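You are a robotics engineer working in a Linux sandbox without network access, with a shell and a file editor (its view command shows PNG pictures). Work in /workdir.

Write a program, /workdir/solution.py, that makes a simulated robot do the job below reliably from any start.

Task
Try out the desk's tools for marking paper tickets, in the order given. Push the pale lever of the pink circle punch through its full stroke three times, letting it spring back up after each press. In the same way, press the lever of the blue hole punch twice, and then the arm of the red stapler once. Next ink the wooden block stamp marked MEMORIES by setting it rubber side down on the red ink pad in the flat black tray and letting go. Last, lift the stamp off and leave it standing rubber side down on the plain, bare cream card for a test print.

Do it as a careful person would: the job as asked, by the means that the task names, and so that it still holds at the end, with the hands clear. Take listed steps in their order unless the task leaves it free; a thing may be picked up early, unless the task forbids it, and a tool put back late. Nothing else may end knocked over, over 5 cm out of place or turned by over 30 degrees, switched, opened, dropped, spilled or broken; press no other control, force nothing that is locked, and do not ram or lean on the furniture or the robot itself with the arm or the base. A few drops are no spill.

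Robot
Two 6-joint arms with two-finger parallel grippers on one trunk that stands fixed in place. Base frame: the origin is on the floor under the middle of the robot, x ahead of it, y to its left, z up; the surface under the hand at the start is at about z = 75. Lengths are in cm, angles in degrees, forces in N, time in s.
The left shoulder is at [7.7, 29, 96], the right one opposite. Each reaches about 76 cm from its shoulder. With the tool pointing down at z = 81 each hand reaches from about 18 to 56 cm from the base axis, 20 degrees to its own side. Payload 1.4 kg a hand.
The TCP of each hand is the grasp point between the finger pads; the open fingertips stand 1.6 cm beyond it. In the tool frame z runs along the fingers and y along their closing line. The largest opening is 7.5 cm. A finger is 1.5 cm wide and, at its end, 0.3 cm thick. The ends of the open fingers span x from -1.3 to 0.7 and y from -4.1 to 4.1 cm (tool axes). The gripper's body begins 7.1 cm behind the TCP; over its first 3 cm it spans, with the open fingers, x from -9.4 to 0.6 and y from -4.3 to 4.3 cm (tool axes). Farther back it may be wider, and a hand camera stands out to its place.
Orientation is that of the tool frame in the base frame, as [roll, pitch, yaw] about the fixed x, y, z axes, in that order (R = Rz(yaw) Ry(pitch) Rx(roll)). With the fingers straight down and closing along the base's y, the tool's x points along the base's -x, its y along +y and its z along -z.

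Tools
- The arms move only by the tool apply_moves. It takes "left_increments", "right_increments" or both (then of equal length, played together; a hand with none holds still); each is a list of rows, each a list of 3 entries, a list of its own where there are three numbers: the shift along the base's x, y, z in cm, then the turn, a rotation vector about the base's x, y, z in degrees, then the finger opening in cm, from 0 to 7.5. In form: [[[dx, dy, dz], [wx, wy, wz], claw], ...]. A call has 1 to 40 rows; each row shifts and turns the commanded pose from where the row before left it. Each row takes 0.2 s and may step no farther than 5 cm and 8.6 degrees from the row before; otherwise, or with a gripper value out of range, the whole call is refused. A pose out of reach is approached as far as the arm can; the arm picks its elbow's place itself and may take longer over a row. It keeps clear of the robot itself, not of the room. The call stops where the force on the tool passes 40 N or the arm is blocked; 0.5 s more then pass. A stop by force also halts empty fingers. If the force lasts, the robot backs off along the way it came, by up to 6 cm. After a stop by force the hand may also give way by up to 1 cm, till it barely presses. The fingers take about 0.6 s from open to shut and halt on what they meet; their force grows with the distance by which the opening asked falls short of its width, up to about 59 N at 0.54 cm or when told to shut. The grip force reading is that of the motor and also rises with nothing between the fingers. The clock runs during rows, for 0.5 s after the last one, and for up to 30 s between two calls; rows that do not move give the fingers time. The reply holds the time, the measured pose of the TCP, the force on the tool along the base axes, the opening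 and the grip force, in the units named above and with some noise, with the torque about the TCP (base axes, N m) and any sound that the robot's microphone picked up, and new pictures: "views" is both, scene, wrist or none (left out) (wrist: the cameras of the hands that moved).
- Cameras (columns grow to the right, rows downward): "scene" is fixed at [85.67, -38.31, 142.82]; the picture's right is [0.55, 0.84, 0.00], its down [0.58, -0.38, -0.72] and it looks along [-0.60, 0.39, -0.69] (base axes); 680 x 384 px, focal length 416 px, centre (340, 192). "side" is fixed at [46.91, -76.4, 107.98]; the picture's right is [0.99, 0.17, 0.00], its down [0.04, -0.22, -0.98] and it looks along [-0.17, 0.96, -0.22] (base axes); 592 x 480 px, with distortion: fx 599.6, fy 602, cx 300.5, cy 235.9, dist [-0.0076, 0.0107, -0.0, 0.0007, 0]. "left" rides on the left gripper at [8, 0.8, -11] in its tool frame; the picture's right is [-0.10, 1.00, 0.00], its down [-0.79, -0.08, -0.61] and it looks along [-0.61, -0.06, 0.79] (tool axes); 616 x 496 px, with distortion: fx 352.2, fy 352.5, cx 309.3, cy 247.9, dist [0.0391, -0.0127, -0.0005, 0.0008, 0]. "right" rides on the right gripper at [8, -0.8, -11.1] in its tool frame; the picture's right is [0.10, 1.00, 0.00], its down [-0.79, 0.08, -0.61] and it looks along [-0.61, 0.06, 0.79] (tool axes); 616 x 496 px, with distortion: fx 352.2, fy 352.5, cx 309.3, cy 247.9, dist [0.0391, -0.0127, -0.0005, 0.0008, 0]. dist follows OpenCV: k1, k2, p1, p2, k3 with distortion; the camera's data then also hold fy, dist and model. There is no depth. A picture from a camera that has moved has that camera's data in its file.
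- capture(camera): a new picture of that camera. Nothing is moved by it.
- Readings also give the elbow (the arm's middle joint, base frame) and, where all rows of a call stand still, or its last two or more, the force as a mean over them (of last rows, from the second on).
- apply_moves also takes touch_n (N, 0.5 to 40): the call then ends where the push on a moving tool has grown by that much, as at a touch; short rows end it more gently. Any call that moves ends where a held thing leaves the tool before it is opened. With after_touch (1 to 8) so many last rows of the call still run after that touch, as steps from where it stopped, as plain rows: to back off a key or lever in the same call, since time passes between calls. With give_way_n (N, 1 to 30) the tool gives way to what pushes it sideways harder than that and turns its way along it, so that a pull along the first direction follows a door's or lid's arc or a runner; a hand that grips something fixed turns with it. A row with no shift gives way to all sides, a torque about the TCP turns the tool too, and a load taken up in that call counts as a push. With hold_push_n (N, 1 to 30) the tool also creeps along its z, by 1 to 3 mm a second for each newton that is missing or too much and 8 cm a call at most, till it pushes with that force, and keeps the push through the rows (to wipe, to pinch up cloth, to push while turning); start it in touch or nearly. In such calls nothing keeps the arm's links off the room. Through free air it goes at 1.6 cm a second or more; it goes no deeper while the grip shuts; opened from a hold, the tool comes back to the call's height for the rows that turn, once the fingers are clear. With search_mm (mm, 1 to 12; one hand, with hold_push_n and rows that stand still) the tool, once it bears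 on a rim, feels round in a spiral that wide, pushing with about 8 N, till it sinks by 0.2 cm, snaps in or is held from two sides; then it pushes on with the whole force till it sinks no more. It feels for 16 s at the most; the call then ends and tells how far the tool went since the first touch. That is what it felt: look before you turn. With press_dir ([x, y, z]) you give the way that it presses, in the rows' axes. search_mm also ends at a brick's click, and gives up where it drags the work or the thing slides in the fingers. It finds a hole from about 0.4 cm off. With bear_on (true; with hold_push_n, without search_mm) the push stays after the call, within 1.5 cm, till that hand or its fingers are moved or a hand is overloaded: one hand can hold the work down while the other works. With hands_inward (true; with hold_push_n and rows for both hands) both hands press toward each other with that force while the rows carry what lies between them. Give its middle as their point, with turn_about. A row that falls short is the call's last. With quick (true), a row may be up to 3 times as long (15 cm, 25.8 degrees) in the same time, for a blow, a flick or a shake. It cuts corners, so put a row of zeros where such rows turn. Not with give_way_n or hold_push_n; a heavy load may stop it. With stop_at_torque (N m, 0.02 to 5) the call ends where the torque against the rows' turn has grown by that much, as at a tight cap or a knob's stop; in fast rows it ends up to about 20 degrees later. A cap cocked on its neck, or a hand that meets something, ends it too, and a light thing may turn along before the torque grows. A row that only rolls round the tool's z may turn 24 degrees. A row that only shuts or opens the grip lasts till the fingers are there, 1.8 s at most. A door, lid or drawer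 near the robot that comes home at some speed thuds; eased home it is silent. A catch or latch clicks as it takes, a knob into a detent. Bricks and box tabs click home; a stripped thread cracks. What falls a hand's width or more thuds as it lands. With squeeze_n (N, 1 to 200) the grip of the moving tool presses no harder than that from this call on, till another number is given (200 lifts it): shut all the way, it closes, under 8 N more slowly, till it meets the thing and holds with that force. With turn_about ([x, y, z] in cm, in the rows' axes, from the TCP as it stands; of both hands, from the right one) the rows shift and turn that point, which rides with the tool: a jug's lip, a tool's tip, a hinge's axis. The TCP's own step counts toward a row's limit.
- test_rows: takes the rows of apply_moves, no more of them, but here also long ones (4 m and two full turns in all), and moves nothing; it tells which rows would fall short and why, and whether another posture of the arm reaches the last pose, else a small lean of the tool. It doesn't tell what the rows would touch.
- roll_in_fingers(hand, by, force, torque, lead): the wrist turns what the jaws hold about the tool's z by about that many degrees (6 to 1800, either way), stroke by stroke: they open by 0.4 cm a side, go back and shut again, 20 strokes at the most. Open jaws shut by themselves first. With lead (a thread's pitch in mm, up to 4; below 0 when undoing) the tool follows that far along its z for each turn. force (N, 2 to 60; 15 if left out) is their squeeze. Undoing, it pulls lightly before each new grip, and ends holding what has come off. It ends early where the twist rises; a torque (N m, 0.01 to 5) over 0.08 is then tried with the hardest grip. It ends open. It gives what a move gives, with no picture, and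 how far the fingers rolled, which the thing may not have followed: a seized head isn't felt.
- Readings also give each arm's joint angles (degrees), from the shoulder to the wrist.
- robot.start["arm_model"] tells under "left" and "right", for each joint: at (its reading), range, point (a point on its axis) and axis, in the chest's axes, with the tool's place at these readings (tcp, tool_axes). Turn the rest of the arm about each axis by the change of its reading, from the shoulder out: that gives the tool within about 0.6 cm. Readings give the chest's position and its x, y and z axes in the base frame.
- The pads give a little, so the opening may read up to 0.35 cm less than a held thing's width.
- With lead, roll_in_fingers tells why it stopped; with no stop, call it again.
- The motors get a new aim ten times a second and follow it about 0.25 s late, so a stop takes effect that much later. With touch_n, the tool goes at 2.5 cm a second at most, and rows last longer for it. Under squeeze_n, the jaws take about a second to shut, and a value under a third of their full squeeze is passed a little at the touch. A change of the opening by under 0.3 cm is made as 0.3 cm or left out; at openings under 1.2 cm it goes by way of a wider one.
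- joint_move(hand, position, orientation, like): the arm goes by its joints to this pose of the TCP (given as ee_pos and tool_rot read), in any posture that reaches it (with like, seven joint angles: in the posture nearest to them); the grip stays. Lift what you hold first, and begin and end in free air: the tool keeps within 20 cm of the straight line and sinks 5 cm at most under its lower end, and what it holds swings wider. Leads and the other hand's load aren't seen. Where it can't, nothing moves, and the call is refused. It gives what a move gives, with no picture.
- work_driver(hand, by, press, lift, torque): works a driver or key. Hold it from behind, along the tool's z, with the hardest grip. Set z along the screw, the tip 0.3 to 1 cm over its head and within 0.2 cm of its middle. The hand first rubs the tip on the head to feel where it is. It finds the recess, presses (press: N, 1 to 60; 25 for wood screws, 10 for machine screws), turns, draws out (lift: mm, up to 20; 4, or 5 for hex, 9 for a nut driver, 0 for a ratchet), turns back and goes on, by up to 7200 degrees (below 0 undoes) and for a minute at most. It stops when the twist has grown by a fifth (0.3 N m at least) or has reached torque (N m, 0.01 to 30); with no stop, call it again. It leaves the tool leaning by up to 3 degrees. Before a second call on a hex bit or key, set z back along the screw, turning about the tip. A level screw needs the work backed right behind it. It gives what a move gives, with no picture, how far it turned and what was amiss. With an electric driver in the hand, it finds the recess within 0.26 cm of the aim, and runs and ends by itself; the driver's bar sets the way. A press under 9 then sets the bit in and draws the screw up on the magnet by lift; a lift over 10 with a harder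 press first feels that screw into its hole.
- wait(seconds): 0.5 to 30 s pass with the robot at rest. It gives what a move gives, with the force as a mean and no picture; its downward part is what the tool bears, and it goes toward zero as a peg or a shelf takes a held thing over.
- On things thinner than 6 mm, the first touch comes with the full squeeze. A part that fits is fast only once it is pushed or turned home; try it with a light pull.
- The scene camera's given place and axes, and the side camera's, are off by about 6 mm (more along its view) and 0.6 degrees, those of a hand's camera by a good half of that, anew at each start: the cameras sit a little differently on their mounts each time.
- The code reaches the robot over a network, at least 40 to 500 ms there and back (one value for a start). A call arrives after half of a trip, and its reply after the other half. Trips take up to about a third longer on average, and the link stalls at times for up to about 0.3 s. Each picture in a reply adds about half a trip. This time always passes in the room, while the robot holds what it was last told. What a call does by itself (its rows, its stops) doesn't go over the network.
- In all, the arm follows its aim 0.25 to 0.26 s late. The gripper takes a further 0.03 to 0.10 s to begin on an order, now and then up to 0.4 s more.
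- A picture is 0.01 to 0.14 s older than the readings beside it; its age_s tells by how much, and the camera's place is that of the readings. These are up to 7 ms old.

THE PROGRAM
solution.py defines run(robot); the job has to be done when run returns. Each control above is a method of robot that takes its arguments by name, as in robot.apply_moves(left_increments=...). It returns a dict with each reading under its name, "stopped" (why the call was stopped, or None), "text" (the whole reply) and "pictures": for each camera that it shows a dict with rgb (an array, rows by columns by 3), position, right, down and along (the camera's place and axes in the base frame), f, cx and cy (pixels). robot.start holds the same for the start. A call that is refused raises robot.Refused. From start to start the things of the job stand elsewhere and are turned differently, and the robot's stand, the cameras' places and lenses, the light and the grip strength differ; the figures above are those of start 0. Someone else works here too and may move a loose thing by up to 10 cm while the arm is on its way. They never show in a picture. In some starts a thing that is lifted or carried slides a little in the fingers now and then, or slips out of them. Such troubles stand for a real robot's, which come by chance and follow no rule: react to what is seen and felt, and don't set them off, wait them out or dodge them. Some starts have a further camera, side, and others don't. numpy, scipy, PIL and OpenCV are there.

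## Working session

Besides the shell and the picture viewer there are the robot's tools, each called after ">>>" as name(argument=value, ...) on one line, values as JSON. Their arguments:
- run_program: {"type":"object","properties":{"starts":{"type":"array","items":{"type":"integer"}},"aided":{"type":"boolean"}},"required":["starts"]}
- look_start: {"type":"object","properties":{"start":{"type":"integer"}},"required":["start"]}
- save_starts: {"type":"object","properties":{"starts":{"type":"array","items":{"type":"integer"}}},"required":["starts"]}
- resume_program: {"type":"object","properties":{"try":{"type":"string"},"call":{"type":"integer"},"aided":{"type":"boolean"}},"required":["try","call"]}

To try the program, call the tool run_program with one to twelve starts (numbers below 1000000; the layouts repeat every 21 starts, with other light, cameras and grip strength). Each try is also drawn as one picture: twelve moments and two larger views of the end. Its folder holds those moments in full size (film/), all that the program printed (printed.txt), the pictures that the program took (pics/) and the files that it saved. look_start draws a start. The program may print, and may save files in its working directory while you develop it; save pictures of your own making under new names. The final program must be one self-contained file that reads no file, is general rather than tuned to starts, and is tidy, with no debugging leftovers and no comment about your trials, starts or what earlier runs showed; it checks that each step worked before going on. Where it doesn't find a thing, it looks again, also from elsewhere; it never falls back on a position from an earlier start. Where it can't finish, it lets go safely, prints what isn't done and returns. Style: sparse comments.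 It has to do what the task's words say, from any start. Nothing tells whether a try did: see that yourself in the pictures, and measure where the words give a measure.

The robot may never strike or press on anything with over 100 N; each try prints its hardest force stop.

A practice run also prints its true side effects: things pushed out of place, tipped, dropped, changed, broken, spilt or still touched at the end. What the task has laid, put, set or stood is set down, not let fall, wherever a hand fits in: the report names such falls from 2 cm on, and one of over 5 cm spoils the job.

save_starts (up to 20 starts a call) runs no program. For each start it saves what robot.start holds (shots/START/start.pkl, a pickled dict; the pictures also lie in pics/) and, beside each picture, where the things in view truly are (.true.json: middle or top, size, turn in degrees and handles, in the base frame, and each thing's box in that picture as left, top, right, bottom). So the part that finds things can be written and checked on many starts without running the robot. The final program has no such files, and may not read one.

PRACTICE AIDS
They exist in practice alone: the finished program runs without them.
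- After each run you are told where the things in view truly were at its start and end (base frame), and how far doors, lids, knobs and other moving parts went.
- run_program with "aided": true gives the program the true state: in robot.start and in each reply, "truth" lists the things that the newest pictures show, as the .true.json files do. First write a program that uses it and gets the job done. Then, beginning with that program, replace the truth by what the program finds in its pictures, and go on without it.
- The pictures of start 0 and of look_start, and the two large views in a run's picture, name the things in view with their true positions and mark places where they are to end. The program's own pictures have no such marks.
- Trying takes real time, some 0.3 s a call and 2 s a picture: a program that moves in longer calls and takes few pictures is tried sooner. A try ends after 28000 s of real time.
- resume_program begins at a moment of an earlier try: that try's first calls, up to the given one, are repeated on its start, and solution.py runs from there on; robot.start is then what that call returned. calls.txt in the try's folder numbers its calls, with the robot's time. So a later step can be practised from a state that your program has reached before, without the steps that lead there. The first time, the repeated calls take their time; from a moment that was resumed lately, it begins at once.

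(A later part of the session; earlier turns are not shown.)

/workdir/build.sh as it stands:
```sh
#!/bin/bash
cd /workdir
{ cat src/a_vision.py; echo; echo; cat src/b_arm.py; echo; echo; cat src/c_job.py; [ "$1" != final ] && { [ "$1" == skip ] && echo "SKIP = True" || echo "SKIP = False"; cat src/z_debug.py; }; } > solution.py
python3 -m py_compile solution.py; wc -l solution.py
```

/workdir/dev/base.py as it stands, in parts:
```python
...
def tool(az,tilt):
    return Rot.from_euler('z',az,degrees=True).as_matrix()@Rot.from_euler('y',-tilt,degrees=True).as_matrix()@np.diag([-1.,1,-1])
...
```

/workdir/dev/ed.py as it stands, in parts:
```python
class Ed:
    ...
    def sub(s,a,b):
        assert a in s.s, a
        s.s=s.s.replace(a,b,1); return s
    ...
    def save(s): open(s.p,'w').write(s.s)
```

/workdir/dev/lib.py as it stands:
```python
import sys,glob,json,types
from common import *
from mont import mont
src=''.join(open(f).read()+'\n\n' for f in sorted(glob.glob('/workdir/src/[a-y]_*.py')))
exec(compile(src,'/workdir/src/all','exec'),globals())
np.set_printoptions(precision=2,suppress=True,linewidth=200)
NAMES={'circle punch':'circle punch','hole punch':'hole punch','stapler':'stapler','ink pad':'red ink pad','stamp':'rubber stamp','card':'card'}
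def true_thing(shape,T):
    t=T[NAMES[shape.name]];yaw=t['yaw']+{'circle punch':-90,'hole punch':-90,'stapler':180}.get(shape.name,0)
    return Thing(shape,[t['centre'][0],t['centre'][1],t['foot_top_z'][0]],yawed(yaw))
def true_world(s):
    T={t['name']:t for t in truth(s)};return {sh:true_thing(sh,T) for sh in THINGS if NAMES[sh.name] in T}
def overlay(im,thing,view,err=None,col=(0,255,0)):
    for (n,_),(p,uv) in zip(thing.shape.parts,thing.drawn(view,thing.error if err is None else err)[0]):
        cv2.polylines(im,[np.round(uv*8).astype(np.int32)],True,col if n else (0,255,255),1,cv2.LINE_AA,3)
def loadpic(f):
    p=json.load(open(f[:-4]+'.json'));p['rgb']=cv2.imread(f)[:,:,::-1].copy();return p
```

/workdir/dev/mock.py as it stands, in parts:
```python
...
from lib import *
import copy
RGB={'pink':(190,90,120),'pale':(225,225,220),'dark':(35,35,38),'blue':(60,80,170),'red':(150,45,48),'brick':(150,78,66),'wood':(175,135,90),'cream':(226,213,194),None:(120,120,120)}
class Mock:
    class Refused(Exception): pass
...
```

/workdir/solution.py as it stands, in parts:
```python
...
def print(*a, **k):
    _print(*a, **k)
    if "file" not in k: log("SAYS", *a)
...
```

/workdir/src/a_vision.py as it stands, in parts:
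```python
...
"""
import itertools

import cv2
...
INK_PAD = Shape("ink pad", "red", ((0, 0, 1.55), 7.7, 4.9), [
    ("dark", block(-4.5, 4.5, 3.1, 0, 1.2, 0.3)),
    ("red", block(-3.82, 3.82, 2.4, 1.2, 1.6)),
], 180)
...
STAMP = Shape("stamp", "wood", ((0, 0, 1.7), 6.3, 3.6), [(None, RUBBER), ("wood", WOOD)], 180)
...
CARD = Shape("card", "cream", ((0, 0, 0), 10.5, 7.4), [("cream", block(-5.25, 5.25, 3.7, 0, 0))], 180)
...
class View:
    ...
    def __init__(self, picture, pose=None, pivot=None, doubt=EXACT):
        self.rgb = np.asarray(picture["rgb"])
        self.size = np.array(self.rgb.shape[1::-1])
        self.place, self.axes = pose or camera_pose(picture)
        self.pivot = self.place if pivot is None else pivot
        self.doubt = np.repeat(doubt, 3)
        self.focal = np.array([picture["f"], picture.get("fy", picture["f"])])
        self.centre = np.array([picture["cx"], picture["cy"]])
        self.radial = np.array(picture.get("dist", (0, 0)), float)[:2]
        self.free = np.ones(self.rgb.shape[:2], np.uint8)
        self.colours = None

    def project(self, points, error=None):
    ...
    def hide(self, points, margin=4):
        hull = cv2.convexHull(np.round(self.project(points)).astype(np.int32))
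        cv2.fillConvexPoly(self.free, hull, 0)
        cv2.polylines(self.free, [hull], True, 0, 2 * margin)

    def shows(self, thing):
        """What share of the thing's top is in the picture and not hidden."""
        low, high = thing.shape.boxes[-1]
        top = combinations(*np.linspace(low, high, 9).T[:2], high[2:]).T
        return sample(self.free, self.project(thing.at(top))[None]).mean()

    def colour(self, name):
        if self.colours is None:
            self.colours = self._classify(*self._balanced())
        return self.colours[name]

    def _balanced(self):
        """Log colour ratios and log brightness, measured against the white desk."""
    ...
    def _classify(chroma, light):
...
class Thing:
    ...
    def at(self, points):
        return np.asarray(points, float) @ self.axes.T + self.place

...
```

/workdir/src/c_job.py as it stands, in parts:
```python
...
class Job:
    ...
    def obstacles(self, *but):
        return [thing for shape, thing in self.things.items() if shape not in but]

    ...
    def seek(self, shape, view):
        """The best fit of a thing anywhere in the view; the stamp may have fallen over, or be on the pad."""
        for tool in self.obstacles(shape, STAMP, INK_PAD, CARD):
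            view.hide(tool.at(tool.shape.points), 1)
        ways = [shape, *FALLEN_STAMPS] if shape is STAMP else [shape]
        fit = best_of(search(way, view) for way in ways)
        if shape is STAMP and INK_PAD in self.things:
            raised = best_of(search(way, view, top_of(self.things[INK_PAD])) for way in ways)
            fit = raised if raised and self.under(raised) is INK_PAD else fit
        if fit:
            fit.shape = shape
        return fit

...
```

```bash
cd /workdir && cat src/b_arm.py && cat src/z_debug.py
```

```text
# The arms

BEAM = Thing(Shape("beam", None, None, [(None, block(-16, 16.5, 44, 79.5, 85.8))]), np.zeros(3), np.eye(3))


class Arm:
    """One arm. Poses are true ones, as far as the hand's camera has shown the readings' error."""

    def __init__(self, robot, side):
        self.robot, self.side, self.state = robot, side, robot.start
        self.opening = WIDE
        self.off_place, self.off_axes = np.zeros(3), np.eye(3)
        self.grip = None
        self._read_model(robot.start["arm_model"][side], np.array(robot.start["chest position"]))
        self._find_mount()

    def _read_model(self, model, chest):
        used = [k for k, (low, high) in enumerate(model["range"]) if high > low]
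        self.rest, self.range = np.array(model["at"])[used], np.array(model["range"])[used]
        self.points, self.pins = np.array(model["point"])[used] + chest, np.array(model["axis"])[used]
        self.rest_pose = np.array(model["tcp"]) + chest, np.array(model["tool_axes"]).T
        base, shoulder, elbow, wrist, fifth, last = self.points
        centre = last + self.pins[5] * ((fifth - last) @ self.pins[5])
        self.centre = (centre - self.rest_pose[0]) @ self.rest_pose[1]
        self.links = np.linalg.norm([(shoulder - base) * [1, 1, 0], elbow - shoulder, wrist - elbow, centre - wrist],
                                    axis=1)
        out, across, _ = yawed(self.bearing(centre)).T
        self.senses = np.sign((self.pins * [UP, across, across, across, out, -self.rest_pose[1][:, 2]]).sum(1))
        self.zero = self.rest - self.senses * self._angles(*self.rest_pose)[0]

    def _find_mount(self):
        """Finds how the camera truly sits on the hand, from the fingers in its picture."""
        picture = self.state["pictures"].get(self.side) or self.capture()
        hand = Thing(hand_shape(self.width), *self.read_pose)
        view = View(picture, doubt=(0.006, 0.3))
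        error = refine(hand, view, FIXED, reach=0.8).error
        self.mount = hand.local(view.place + error[3:]), hand.axes.T @ turn(error[:3]) @ view.axes
        case = combinations((-0.6, 0.6), (-0.6, 0.6), (-0.5, -1.9)).T @ self.mount[1].T + self.mount[0]
        stalk = np.linspace(case.mean(0), [-1.0, 0.0, -12.6], 6)[1:]
        self.camera_balls = np.r_[np.c_[case, [0.6] * 8], np.c_[stalk, [0.8] * 5]]

    # Kinematics

    def bearing(self, place):
        return heading_of(place - self.points[0])

    def _angles(self, place, axes):
        offset, upper, fore, hand = self.links
        centre = place + axes @ self.centre
        bearing = self.bearing(centre)
        plane = yawed(bearing)
        tool = np.swapaxes(plane, -1, -2) @ axes
        pitch = np.arctan2(tool[..., 0, 2], -tool[..., 2, 2])
        out = np.linalg.norm((centre - self.points[0])[..., :2], axis=-1) - offset - hand * np.sin(pitch)
        up = centre[..., 2] + hand * np.cos(pitch) - self.points[1, 2]
        span = np.hypot(out, up)
        bend = np.arccos(np.clip((span ** 2 - upper ** 2 - fore ** 2) / (2 * upper * fore), -1, 1))
        shoulder = np.arctan2(out, up) - np.arctan2(fore * np.sin(bend), upper + fore * np.cos(bend))
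        pin = tool[..., 0, :] * np.cos(pitch)[..., None] + tool[..., 2, :] * np.sin(pitch)[..., None]
        angles = [np.radians(bearing), shoulder, bend, np.pi - pitch - shoulder - bend,
                  np.arcsin(np.clip(tool[..., 1, 2], -1, 1)), np.arctan2(-pin[..., 1], -pin[..., 0])]
        return np.degrees(np.stack(angles, -1)), upper + fore - span

    def joints(self, place, axes):
        """The joint angles for true poses, and how much reach is left there."""
        angles, spare = self._angles(place - self.off_place, self.off_axes.T @ axes)
        return self.zero + self.senses * angles, spare

    def leeway(self, place, axes):
        """Reach left at true poses; 6 degrees to a joint's limit count as 1 cm."""
        angles, spare = self.joints(place, axes)
        return np.minimum(spare, np.minimum(angles - self.range[:, 0], self.range[:, 1] - angles).min(-1) / 6)

    def pose_at(self, angles):
        place, axes = self.rest_pose
        for point, pin, change in zip(self.points[::-1], self.pins[::-1], np.radians(angles - self.rest)[::-1]):
            rotation = turn(pin * change)
            place, axes = point + rotation @ (place - point), rotation @ axes
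        return place + self.off_place, self.off_axes @ axes

    def clearance(self, places, axes, things, opening, grip=None):
        """The least gap that hand, camera and load leave to the things, the desk and the robot's beam."""
        fingers = [(x, side * (opening + thick) / 2, z, thick / 2 + 0.1) for side in (-1, 1)
                   for z, far, thick in FINGER + [(-2.6, -3.3, 1.45)] for x in np.linspace(far, 0.4, 3)]
        body = [(x, y, -8.0, 1.2) for x in (-8.3, -4.3, -0.3) for y in (-3.6, 0, 3.6)]
        motor = [(-4.3, 0, -12.0, 3.2), (-4.3, 0, -17.0, 3.2), (-10.0, 0, -16.5, 3.2)]
        carried = [np.r_[([x, 0, 1.25] - grip[0]) @ grip[1], 1.7] for x in (-1.8, 0, 1.8)] if grip else []
        balls = np.vstack([*fingers, *body, *motor, *carried, self.camera_balls])
        centres = places[:, None] + balls[:, :3] @ np.swapaxes(axes, -1, -2)
        gaps = np.where(balls[:, 2] < -5, centres[..., 2] - DESK, np.inf)
        for thing in [BEAM, *things]:
            gaps = np.minimum(gaps, thing.distance(centres) - 0.5)
        return (gaps - balls[:, 3]).min(1)

    def raised(self, place, axes, by):
        """A pose higher up, drawn in or out as far as the joints demand."""
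        shifts = np.array(sorted(np.arange(-12, 12.1, 0.25), key=abs))
        places = place + by * UP + np.outer(shifts, yawed(self.bearing(place))[:, 0])
        leeway = self.leeway(places, axes)
        return places[np.argmax(leeway >= min(0.7, leeway.max()))], axes

    def way(self, start, end, level):
        """Poses between two others on one level, turning as the joints' shortest way does."""
        first, last = (self.joints(*self.raised(*pose, level - pose[0][2]))[0] for pose in (start, end))
        poses = map(self.pose_at, np.linspace(first, last, int(np.abs(last - first).max() / 4) + 2))
        return [self.raised(*pose, level - pose[0][2]) for pose in poses]

    def lookout(self, thing, axes, things):
        """A pose like the given one from which the camera sees the whole thing, below the fingers."""
        swing, lean, span, angle = combinations((0, -20, 20, -45, 45), range(-40, 31, 10), (23, 27, 32), (20, 24))
        heading, tilt = leaning(axes)
        poses = pointing(heading + swing, min(tilt, 20) + lean)
        ray = np.c_[-np.sin(np.radians(angle)), 0 * angle, np.cos(np.radians(angle))] * span[:, None]
        lenses = thing.middle - (poses @ ray[..., None])[..., 0]
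        places = lenses - poses @ self.mount[0]
        rim = thing.at(thing.shape.parts[-1][1])
        sight = rim + np.linspace(0.1, 0.8, 12)[:, None, None, None] * (lenses[:, None] - rim)
        others = [other for other in things if other is not thing]
        hidden = np.any([other.distance(sight) < 0.5 for other in [BEAM, *others]], axis=(0, 1)).mean(1)
        room = np.minimum(self.leeway(places, poses) * 3, self.clearance(places, poses, things, self.gape, self.grip))
        marks = np.minimum(room, 3.5) - 3 * hidden - np.abs([swing, lean, span, angle]).T @ [0.012, 0.02, 0.05, 0.01]
        best = np.argmax(marks)
        return places[best], poses[best]

    # Readings

    @property
    def read_pose(self):
        axes = Rotation.from_euler("xyz", self.state[self.side + "_tool_rot"], degrees=True).as_matrix()
        return np.array(self.state[self.side + "_ee_pos"], float), axes

    @property
    def place(self):
        return self.read_pose[0] + self.off_place

    @property
    def axes(self):
        return self.off_axes @ self.read_pose[1]

    @property
    def pose(self):
        return self.place, self.axes

    @property
    def held(self):
        """The stamp in the fingers; grip is the hand's pose in its frame."""
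        axes = self.axes @ self.grip[1].T
        return Thing(STAMP, self.place - axes @ self.grip[0], axes)

    @property
    def gape(self):
        return max(self.width, self.opening)

    @property
    def width(self):
        return self.state[self.side + "_gripper_width"]

    @property
    def push(self):
        """How hard the tool bears down."""
        return self.state.get(self.side + "_mean force", self.state[self.side + "_wrist_force"])[2]

    def capture(self):
        self.state = self.robot.wait(seconds=0.5)
        return self.robot.capture(camera=self.side)["pictures"][self.side]

    def view(self, doubt=(0.05, 0.7)):
        """A new picture from the hand, with the fingers hidden."""
        picture = self.capture()
        hand = Thing(hand_shape(self.width), self.place, self.axes)
        view = View(picture, (hand.at(self.mount[0]), hand.axes @ self.mount[1]), hand.place, doubt)
        for _, points in hand.shape.parts:
            view.hide(hand.at(points))
        return view

    def view_past_load(self, doubt=(0.05, 0.7)):
        view = self.view(doubt)
        if self.grip:
            view.hide(self.held.at(STAMP.points), 10)
        return view

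    def correct(self, view, error):
        """Takes the error that a fit found in the hand's view as that of the readings."""
        view.settle(error)
        self.off_place, self.off_axes = self.off_place + error[3:], turn(error[:3]) @ self.off_axes

    # Moves

    def play(self, steps, rest=0):
        """Runs steps of shift and turn, then rests."""
        rows = [[list(map(float, step[:3])), list(map(float, step[3:])), float(self.opening)]
                for step in list(steps) + [np.zeros(6)] * rest]
        for first in range(0, len(rows), 40):
            try:
                self.state = self.robot.apply_moves(**{self.side + "_increments": rows[first:first + 40]})
            except self.robot.Refused as why:
                raise Mishap(f"a move was refused: {why}") from why
            if self.grip and self.width < 1.5:
                self.grip = None
                raise Mishap("the stamp slipped out of the fingers")
            if self.state["stopped"]:
                raise Mishap(f"the {self.side} arm was stopped: {self.state['stopped']}")

    def steps(self, start, end, pace):
        step = np.r_[end[0] - start[0], np.degrees(self.off_axes.T @ rotvec_of(end[1] @ start[1].T))]
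        count = int(max(np.linalg.norm(step[:3]) / pace, np.linalg.norm(step[3:]) / 6)) + 1
        return [step / count] * count

    def lower(self, by, pace=1.5):
        count = int(abs(by) / pace) + 1
        self.play([np.r_[-by / count * UP, 0, 0, 0]] * count, rest=2)

    def steer(self, place, axes, within=0.3, slack=0.0, pace=1.2, touch=np.inf):
        """Goes straight to a pose and makes up for what the soft joints fall short of it.

        The height may be off by slack more: turning back would only wind up the joints' friction.
        It ends early where the tool bears down harder than touch.
        """
        for left in range(4, -1, -1):
            miss = place - self.place
            if left < 4 and self.push > touch:
                return
            if abs(miss[2]) < slack:
                miss[2] = 0
            if np.linalg.norm(miss) < within and angle_between(axes, self.axes) < 1 + 3 * within:
                return
            if left:
                self.play(self.steps(self.pose, (self.place + miss, axes), pace), rest=1)
        if np.linalg.norm(miss) > within + 0.8:
            raise Mishap(f"the {self.side} hand did not get to where it was sent")

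    def rise(self, by):
        self.steer(*self.raised(*self.pose, by), within=0.8, slack=1.2)

    def travel(self, place, axes, things, within):
        """Goes to a pose by the lowest way that keeps clear of the things."""
        for level in max(self.place[2], place[2]) + np.arange(0, 20, 1.5):
            poses = self.way(self.pose, (place, axes), level)
            places, turns = map(np.array, zip(*poses))
            short = np.linalg.norm(np.ptp(places, axis=0)) < 3 and len(poses) < 4
            if short or self.clearance(places, turns, things, self.gape, self.grip).min() > 2.5:
                break
        poses = [self.pose, *poses]
        self.play([step for a, b in zip(poses, poses[1:]) for step in self.steps(a, b, 2.5)], rest=1)
        if level > place[2] + 1:
            self.steer(*poses[-1], within=0.7, slack=1.5)
        self.steer(place, axes, within, slack=0.7)

    def set_fingers(self, opening):
        if opening != self.opening:
            self.opening = opening
            self.play([], rest=4)


# ---- development hooks
import sys, time, pickle, copy
np.set_printoptions(precision=2, suppress=True, linewidth=220)
LOG = open("log.txt", "w")
def log(*a):
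    print(*a, file=LOG, flush=True)
class Proxy:
    def __init__(s, robot):
        s.robot, s.start, s.Refused, s.n = robot, robot.start, robot.Refused, 0
    def __getattr__(s, name):
        def call(**k):
            r = getattr(s.robot, name)(**k); s.n += 1; s.last = r
            f = sys._getframe(1); chain = []
            while f and len(chain) < 5 and f.f_code.co_name not in ("work", "attempt"):
                if f.f_code.co_name not in ("play", "wrapper"): chain.append(f.f_code.co_name)
                f = f.f_back
            side = "left" if "left_increments" in k or k.get("camera") == "left" else "right"
            rows = k.get(side + "_increments", [])
            d = np.sum([x[0] for x in rows], 0) if rows else ""
            extra = [l for l in r["text"].split("\n") if not l.startswith(("left", "right", "chest", "clock"))]
            if name != "wait": log("  #%d t%.0f" % (s.n, r.get("clock", 0)), "<".join(chain[:3]), k.get("camera", side[0]), len(rows) or "", d, "p", r.get(side + "_ee_pos"), "F", r.get(side + "_mean force", r.get(side + "_wrist_force")), "w", r.get(side + "_gripper_width"), " ".join(extra)[:260] if name != "capture" else "")
            return r
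        return call
_refine, _view, FITS, SHOT = refine, Arm.view, [], [0]
def refine(thing, view, *a, **k):
    f = _refine(thing, view, *a, **k); g = Thing(f.shape, f.place, f.axes); g.score, g.error = f.score, f.error
    g.guess = (thing.place.copy(), thing.axes.copy(), thing.shape.parts[-1]); FITS.append((g, copy.copy(view), f.place.copy())); return f
def save_fit(tag):
    if not FITS: return
    view = FITS[-1][1]; im = view.rgb[:, :, ::-1].copy(); SHOT[0] += 1
    im[view.free == 0] = im[view.free == 0] // 2 + np.uint8([60, 0, 0])
    keep = []
    for name in dict.fromkeys(x[0].shape.name for x in FITS):
        f, view, place = max([x for x in FITS if x[0].shape.name == name], key=lambda x: x[0].score - 0.06 * x[0].upright - np.linalg.norm(x[0].axes[:, 2] - x[0].guess[1][:, 2]))
        for (n, _), (p, uv) in zip(f.parts(view), f.drawn(view, f.error)[0]):
            cv2.polylines(im, [np.round(uv * 8).astype(np.int32)], True, (0, 255, 0) if n else (0, 255, 255), 1, cv2.LINE_AA, 3)
        log("FIT", SHOT[0], tag, name + ("" if f.upright else " FALLEN%s" % np.round(f.axes[2]).astype(int)) + ("*" if len(f.shape.parts) == 3 and name == "stamp" else ""), "%.2f" % f.score, place, "yaw %.0f pitch %.0f" % (f.yaw, np.degrees(f.axes[2, 0])), "err", np.degrees(f.error[:2]), "%.2f" % f.error[5])
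        keep.append((view.place, view.axes, view.pivot, view.doubt, name, place, f.axes, f.error, f.guess, tag))
    cv2.putText(im, "%s %.2f" % (tag, f.score), (150, 22), 0, 0.8, (0, 0, 255), 2)
    cv2.imwrite("fit%02d.jpg" % SHOT[0], im)
    pickle.dump((cv2.imencode(".png", view.rgb)[1], np.packbits(view.free), view.focal, view.centre, view.radial, keep), open("fit%02d.pkl" % SHOT[0], "wb"))
def hook(cls, name, after):
    plain = getattr(cls, name)
    def wrapper(self, *a, **k):
        del FITS[:]; t = time.process_time(); out = None
        try:
            out = plain(self, *a, **k); return out
        finally:
            after(self, a, out, time.process_time() - t)
    setattr(cls, name, wrapper)
def tilt_of(axes): return "head %.0f tilt %.0f" % (wrapped(heading_of(axes[:, 1]) - 90), np.degrees(np.arctan2(-axes[2, 0], -axes[2, 2])))
def held_text(h): return "grip %s %s" % (h[0], tilt_of(h[1])) if h else "none"
hook(Job, "sight", lambda s, a, o, t: (save_fit("sight"), log("   off", a[0].off_place, np.degrees(rotvec_of(a[0].off_axes)), "change", o)))
hook(Job, "sight_held", lambda s, a, o, t: (save_fit("held"), log("   off", a[0].off_place)))
hook(Job, "check_hold", lambda s, a, o, t: (save_fit("hold"), log("   ", held_text(a[0].grip))))
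hook(Job, "survey", lambda s, a, o, t: log("SURVEY %.1fs" % t, *["%s %s %.0f %.2f;" % (k.name, v.place, v.yaw, v.score) for k, v in s.things.items()]))
hook(Job, "choose_grip", lambda s, a, o, t: log("GRIP %.1fs" % t, *((o[0].side, o[1][0], tilt_of(s.things[STAMP].axes @ o[1][1]), "w%.0f" % width_at(o[1]), "direct %.2f handing %.2f" % (s.best_spot(o[0], a[1], o[1])[0], s.handing_cost(o[0], a[1], o[1]))) if o else ())))
hook(Job, "look_ahead", lambda s, a, o, t: log("AHEAD %.1fs" % t))
hook(Job, "close_on", lambda s, a, o, t: log("CLOSE", a[0].side, held_text(a[1]), "F", a[0].state[a[0].side + "_wrist_force"], "w", a[0].width))
hook(Job, "plan_press", lambda s, a, o, t: log("PRESS", a[0].shape.name, *((o[0].side, tilt_of(o[1])) if o else ())))
hook(Job, "set_down", lambda s, a, o, t: log("DOWN miss %.2f" % (a[0].place[2] - a[1]), tilt_of(a[0].axes), "room", a[0].clearance(a[0].place[None], a[0].axes[None], s.obstacles(STAMP, INK_PAD, CARD), 3.0), "leeway %.1f" % a[0].leeway(*a[0].pose)))
hook(Job, "plan_meeting", lambda s, a, o, t: log("MEET %.1fs" % t, o[0], heading_of(o[1][:, 0])))
_lower = Arm.lower
def lower(self, by, *a, **k):
    f = sys._getframe(1)
    if by < -2 and "sunk" in f.f_locals: log("STROKE sunk %.2f force %.1f pushed %.1f firm %d" % (f.f_locals["sunk"], self.push, -by, f.f_locals["firm"]))
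    return _lower(self, by, *a, **k)
Arm.lower = lower
if SKIP: Job.press = lambda *a: None
_print = print
def print(*a, **k):
    _print(*a, **k)
    if "file" not in k: log("SAYS", *a)
_run = run
def run(robot):
    _run(Proxy(robot))
```

```bash
cd /workdir && cp -r src dev/src_bak_028 && cd dev && cat ed.py && python3 - <<'EOF'
from ed import Ed
Ed('a_vision.py').sub('import itertools\n', 'import copy\nimport itertools\n').sub('        self.colours = None\n', '        self.colours = {}\n').sub('''        if self.colours is None:
            self.colours = self._classify(*self._balanced())
''', '''        if not self.colours:
            self.colours.update(self._classify(*self._balanced()))
''').sub('''    def shows(self, thing):
''', '''    def without(self, things):
        view = copy.copy(self)
        view.free = self.free.copy()
        for thing in things:
            view.hide(thing.at(thing.shape.points), 1)
        return view

    def shows(self, thing):
''').save()
Ed('c_job.py').sub('''        for tool in self.obstacles(shape, STAMP, INK_PAD, CARD):
            view.hide(tool.at(tool.shape.points), 1)
''', '''        shown = () if shape in (INK_PAD, CARD) else (STAMP,)
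        view = view.without(self.obstacles(shape, INK_PAD, CARD, *shown))
''').save()
EOF
cd .. && ./build.sh && grep -n "colours" dev/*.py | head; sed -n 1,60p dev/t_padon.py
```

```text
class Ed:
    def __init__(s,p): s.p='/workdir/src/'+p; s.s=open(s.p).read()
    def sub(s,a,b):
        assert a in s.s, a
        s.s=s.s.replace(a,b,1); return s
    def between(s,a,b,new):
        i=s.s.index(a); j=s.s.index(b,i) if b else len(s.s)
        s.s=s.s[:i]+new+s.s[j:]; return s
    def save(s): open(s.p,'w').write(s.s)
1440 solution.py
dev/fit.py:84:    """How well the picture's colours agree with the thing, and what share of it is in sight."""
dev/vis.py:49:        self._colours = None
dev/vis.py:66:        if self._colours is None:
dev/vis.py:67:            self._colours = self._classify()
dev/vis.py:68:        return self._colours[name]
from t_basin import *
def one(f):
    items=load(f)
    if len(items)!=2 or items[0][1] not in('ink pad','card'): return None
    v,name,place,axes,error,guess,tag=items[0];sh=SH[name];g=Thing(sh,guess[0],guess[1]);st=Thing(STAMP,items[1][2],items[1][3])
    t=track(Thing(sh.topped(None,Thing(sh,place,axes).local(st.at(STAMP.points))),place,axes),v)
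    s=search(sh,v);sc=(s.score,np.linalg.norm(s.place-place)) if s else (0,99)
    shows=v.shows(Thing(sh,place,axes))
    v.hide(st.at(STAMP.points),1);s=search(sh,v);s2=(s.score,np.linalg.norm(s.place-place)) if s else (0,99)
    return name,shows,t.score,*sc,*s2
if __name__=='__main__':
    fs=sorted(f for p in sys.argv[1:] for f in glob.glob('/workdir/runs/%s/fit*.pkl'%p))
    R=[r for r in Pool(2).map(one,fs) if r]
    for n in ('ink pad','card'):
        a=np.array([r[1:] for r in R if r[0]==n]);a=a[np.argsort(a[:,0])];print(n,len(a));print(a[:8]);print('full view pct',np.percentile(a[a[:,0]>0.9],[0,25,50,100],axis=0))
```

```bash
cd /workdir/dev && python3 - <<'EOF'
from ed import Ed
Ed('c_job.py').sub('''        shown = () if shape in (INK_PAD, CARD) else (STAMP,)
        view = view.without(self.obstacles(shape, INK_PAD, CARD, *shown))
''', '''        view = view.without(self.obstacles(shape, INK_PAD, CARD))
''').save()
EOF
cd .. && ./build.sh && cd dev && cat t_survey.py && (time OMP_NUM_THREADS=1 python3 t_survey.py 0 40) 2>&1 | tail -20
```

```text
1439 solution.py
from lib import *
from multiprocessing import Pool
cv2.setNumThreads(1)
def one(s):
    s0=start(s);W=true_world(s)
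    j=Job.__new__(Job);j.things={};j.missed={sh:[] for sh in THINGS};used=[]
    def views():
        for c in ('scene','side'):
            if c in s0['pictures']: used.append(c); yield View(s0['pictures'][c])
        used.append('HAND')
    j.views=views;j.survey(THINGS);out=[]
    for sh in THINGS:
        f=j.things.get(sh);t=W.get(sh)
        if t is None: out.append('%s: no truth'%sh.name);continue
        if f is None: out.append('%s MISSING'%sh.name);continue
        d=np.linalg.norm(f.place-t.place);y=wrapped(f.yaw-t.yaw,sh.period)
        if d>3 or abs(y)>15 or f.score<SURE or not f.upright: out.append('%s d%.1f yaw%.0f s%.2f up%d'%(sh.name,d,y,f.score,f.upright))
    return s,used,out
if __name__=='__main__':
    for r in Pool(2).map(one,range(int(sys.argv[1]),int(sys.argv[2]))):
        if r[2] or len(r[1])>1: print(r)
(2, ['scene', 'side'], [])
(7, ['scene', 'side'], [])
(32, ['scene', 'side'], [])
(33, ['scene'], ['stapler d1.6 yaw-179 s0.81 up1'])
(34, ['scene', 'side'], [])

real	1m31.549s
user	2m42.246s
sys	0m1.086s
```

```bash
cd /workdir/dev && (time OMP_NUM_THREADS=1 timeout 550 python3 mock.py 2 5 6:move 3:slip1t12 9:move 14) 2>&1 | tail -30; sed -n 1,40p mock.py
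```

```text
2 calls 172 strokes [3, 2, 1] lifts 3 off card [-0.  0.  0.] up 1.00 held [] 
5 calls 160 strokes [3, 2, 1] lifts 2 off card [-0.5  0.1  0. ] up 1.00 held [] 
6:move calls 184 strokes [3, 2, 1] lifts 3 off card [-0.5 -0.5  0. ] up 1.00 held [] ['rest [49.4 42.7] drop 0.2 up [0 0 1]', 'rest [63.4 -6.7] drop 0.0 up [0 0 1]']
Trying again: the stamp has been moved.
3:slip1t12 calls 195 strokes [3, 2, 1] lifts 4 off card [1. 0. 0.] up 1.00 held [] ['rest [41.  19.8] drop 8.6 up [ 0  0 -1]', 'rest [38.  39.9] drop 0.2 up [-1  0  0]', 'rest [49.7 29.4] drop 0.2 up [0 0 1]', 'rest [62.7 -3. ] drop 0.0 up [0 0 1]']
Trying again: the stamp slipped out of the fingers.
Trying again: the stamp needs a new grip.
9:move calls 165 strokes [3, 2, 1] lifts 2 off card [-0.5 -0.   0. ] up 1.00 held [] ['rest [48.  23.8] drop 0.2 up [0 0 1]', 'rest [63.4 -6.1] drop 0.0 up [0 0 1]']
Trying again: the stamp has been moved.
14 calls 156 strokes [3, 2, 1] lifts 2 off card [ 0.5 -0.   0. ] up 1.00 held [] 


real	1m4.302s
user	1m49.968s
sys	0m4.539s
"""Ideal kinematic stand-in for the robot, for smoke tests: mock.py start[:event] ..."""
from lib import *
import copy
RGB={'pink':(190,90,120),'pale':(225,225,220),'dark':(35,35,38),'blue':(60,80,170),'red':(150,45,48),'brick':(150,78,66),'wood':(175,135,90),'cream':(226,213,194),None:(120,120,120)}
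class Mock:
    class Refused(Exception): pass
    def __init__(s,k,event=''):
        s.s0=start(k); s.world=true_world(k); s.event=event; s.calls=0; s.strokes={x:0 for x in LEVERS}; s.down=None; s.notes=[]
        s.cmd={};s.pose={};s.w={};s.F={};s.mount={};s.hold={};s.lifts=0;s.carried=0
        for h in ('left','right'):
            p=np.array(s.s0[h+'_ee_pos']);a=Rotation.from_euler('xyz',s.s0[h+'_tool_rot'],degrees=True).as_matrix()
            s.cmd[h]=[p,a];s.pose[h]=(p,a);s.w[h]=7.5;s.F[h]=0
            cp,ca=camera_pose(s.s0['pictures'][h]);s.mount[h]=((cp-p)@a,a.T@ca)
        s.start=dict(s.s0,pictures={c:s.picture(c) for c in s.s0['pictures']})
    def picture(s,c):
        p=dict(s.s0['pictures'][c])
        if c in s.pose:
            q,a=s.pose[c];ca=a@s.mount[c][1];p.update(position=q+a@s.mount[c][0],right=ca[:,0],down=ca[:,1],along=ca[:,2])
        v=View(p);im=np.full(p['rgb'].shape,222,np.uint8)
        things=sorted(s.world.values(),key=lambda t:(t.shape is not CARD,t.shape is not INK_PAD,-np.linalg.norm(t.place-v.place)))
        if c in s.pose: things.append(Thing(hand_shape(s.w[c]),*s.pose[c]))
        for t in things:
            if ((t.at(t.shape.points)-v.place)@v.axes[:,2]).min()<1 and t.shape.name!='hand': continue
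            parts=t.shape.parts
            if t.shape is STAMP: parts=[('brick',parts[0][1]),parts[1]][::1 if t.local(v.place)[2]>0.3 else -1]
            for n,pts in parts:
                cv2.fillConvexPoly(im,cv2.convexHull(np.round(v.project(t.at(pts))*8).astype(np.int32)),RGB[n],cv2.LINE_AA,3)
        p['rgb']=im;return p
    def reply(s):
        s.calls+=1;r={'stopped':None,'text':'','pictures':{}}
        assert s.calls<1500
        for h,(p,a) in s.pose.items():
            r[h+'_ee_pos']=list(p);r[h+'_tool_rot']=list(Rotation.from_matrix(a).as_euler('xyz',degrees=True));r[h+'_gripper_width']=s.w[h];r[h+'_wrist_force']=[0,0,s.F[h]]
        return r
    def wait(s,seconds): return s.reply()
    def capture(s,camera): return {'pictures':{camera:s.picture(camera)}}
    def level(s,p):
        pad=s.world[INK_PAD];return 76.6 if (np.abs(pad.local(p))[:2]<[4.4,3]).all() else 75.0
    def settle(s,axes=None):
        t=s.world[STAMP];c=t.at([0,0,1.25]);a=t.axes if axes is None else axes
```

```bash
cd /workdir && ./build.sh final && python3 - <<'EOF'
import ast,re,collections
src=open('solution.py').read();t=ast.parse(src)
names=[]
for n in ast.walk(t):
    if isinstance(n,(ast.FunctionDef,ast.ClassDef)): names.append(n.name)
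for n in t.body:
    if isinstance(n,ast.Assign):
        for x in ast.walk(n.targets[0]):
            if isinstance(x,ast.Name): names.append(x.id)
for n in sorted(set(names)):
    c=len(re.findall(r'\b%s\b'%n,src))
    if c<2: print('unused',n)
attrs=collections.Counter(re.findall(r'\.(\w+)',src))
for n in ast.walk(t):
    if isinstance(n,ast.Attribute) and isinstance(n.ctx,ast.Store) and attrs[n.attr]<2: print('attr',n.attr)
for f in ast.walk(t):
    if isinstance(f,ast.FunctionDef):
        st={x.id for x in ast.walk(f) if isinstance(x,ast.Name) and isinstance(x.ctx,ast.Store)}|{a.arg for a in f.args.args}
        ld={x.id for x in ast.walk(f) if isinstance(x,ast.Name) and isinstance(x.ctx,ast.Load)}
        if st-ld-{'_','self'}: print(f.name,st-ld-{'_','self'})
print(max(map(len,src.split('\n'))))
print([i+1 for i,l in enumerate(src.split('\n')) if len(l)>120])
EOF
grep -n "#" solution.py; ls runs | tail -8; ls runs/$(ls runs | tail -1) | head -30
```

```text
1360 solution.py
120
[]
24:# Geometry
79:# Models
98:# The levers' free ends lie toward +x.
136:# Cuts through a finger in tool axes: z, how far it reaches toward -x, and its thickness.
150:# Vision
417:# How far a pose may be off: turns about, and shifts along, the base's axes or those of the hand that grips.
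524:# The arms
565:    # Kinematics
648:    # Readings
710:    # Moves
778:# The job
780:# Where each lever is pressed, how far it sinks there, and the force that brings it home.
792:# Where the other hand waits, in the stamp's frame, before it takes the stamp over.
895:    # Looking
977:        # Seen nearly end on, the stamp shows little of how it is turned or how far off it is.
984:        # A small misfit is the fixed camera's error, which all things share.
1011:    # Levers
1059:                # As the paper gives way, the lever may strike its stop hard enough to halt the arm.
1069:    # Planning for the stamp
1135:    # Moving the stamp
1307:        # The next grip may need the hand to lean another way.
1314:    # Putting it together
027_start1021
027_start1022
028_start1009
028_start1017
028_start1020
028_start1024
028_start1027
028_start1028
calls.txt
film
film.png
fit01.jpg
fit01.pkl
fit02.jpg
fit02.pkl
fit03.jpg
fit03.pkl
fit04.jpg
fit04.pkl
fit05.jpg
fit05.pkl
fit06.jpg
fit06.pkl
fit07.jpg
fit07.pkl
fit08.jpg
fit08.pkl
fit09.jpg
fit09.pkl
fit10.jpg
fit10.pkl
fit11.jpg
fit11.pkl
fit12.jpg
fit12.pkl
fit13.jpg
fit13.pkl
fit14.jpg
```

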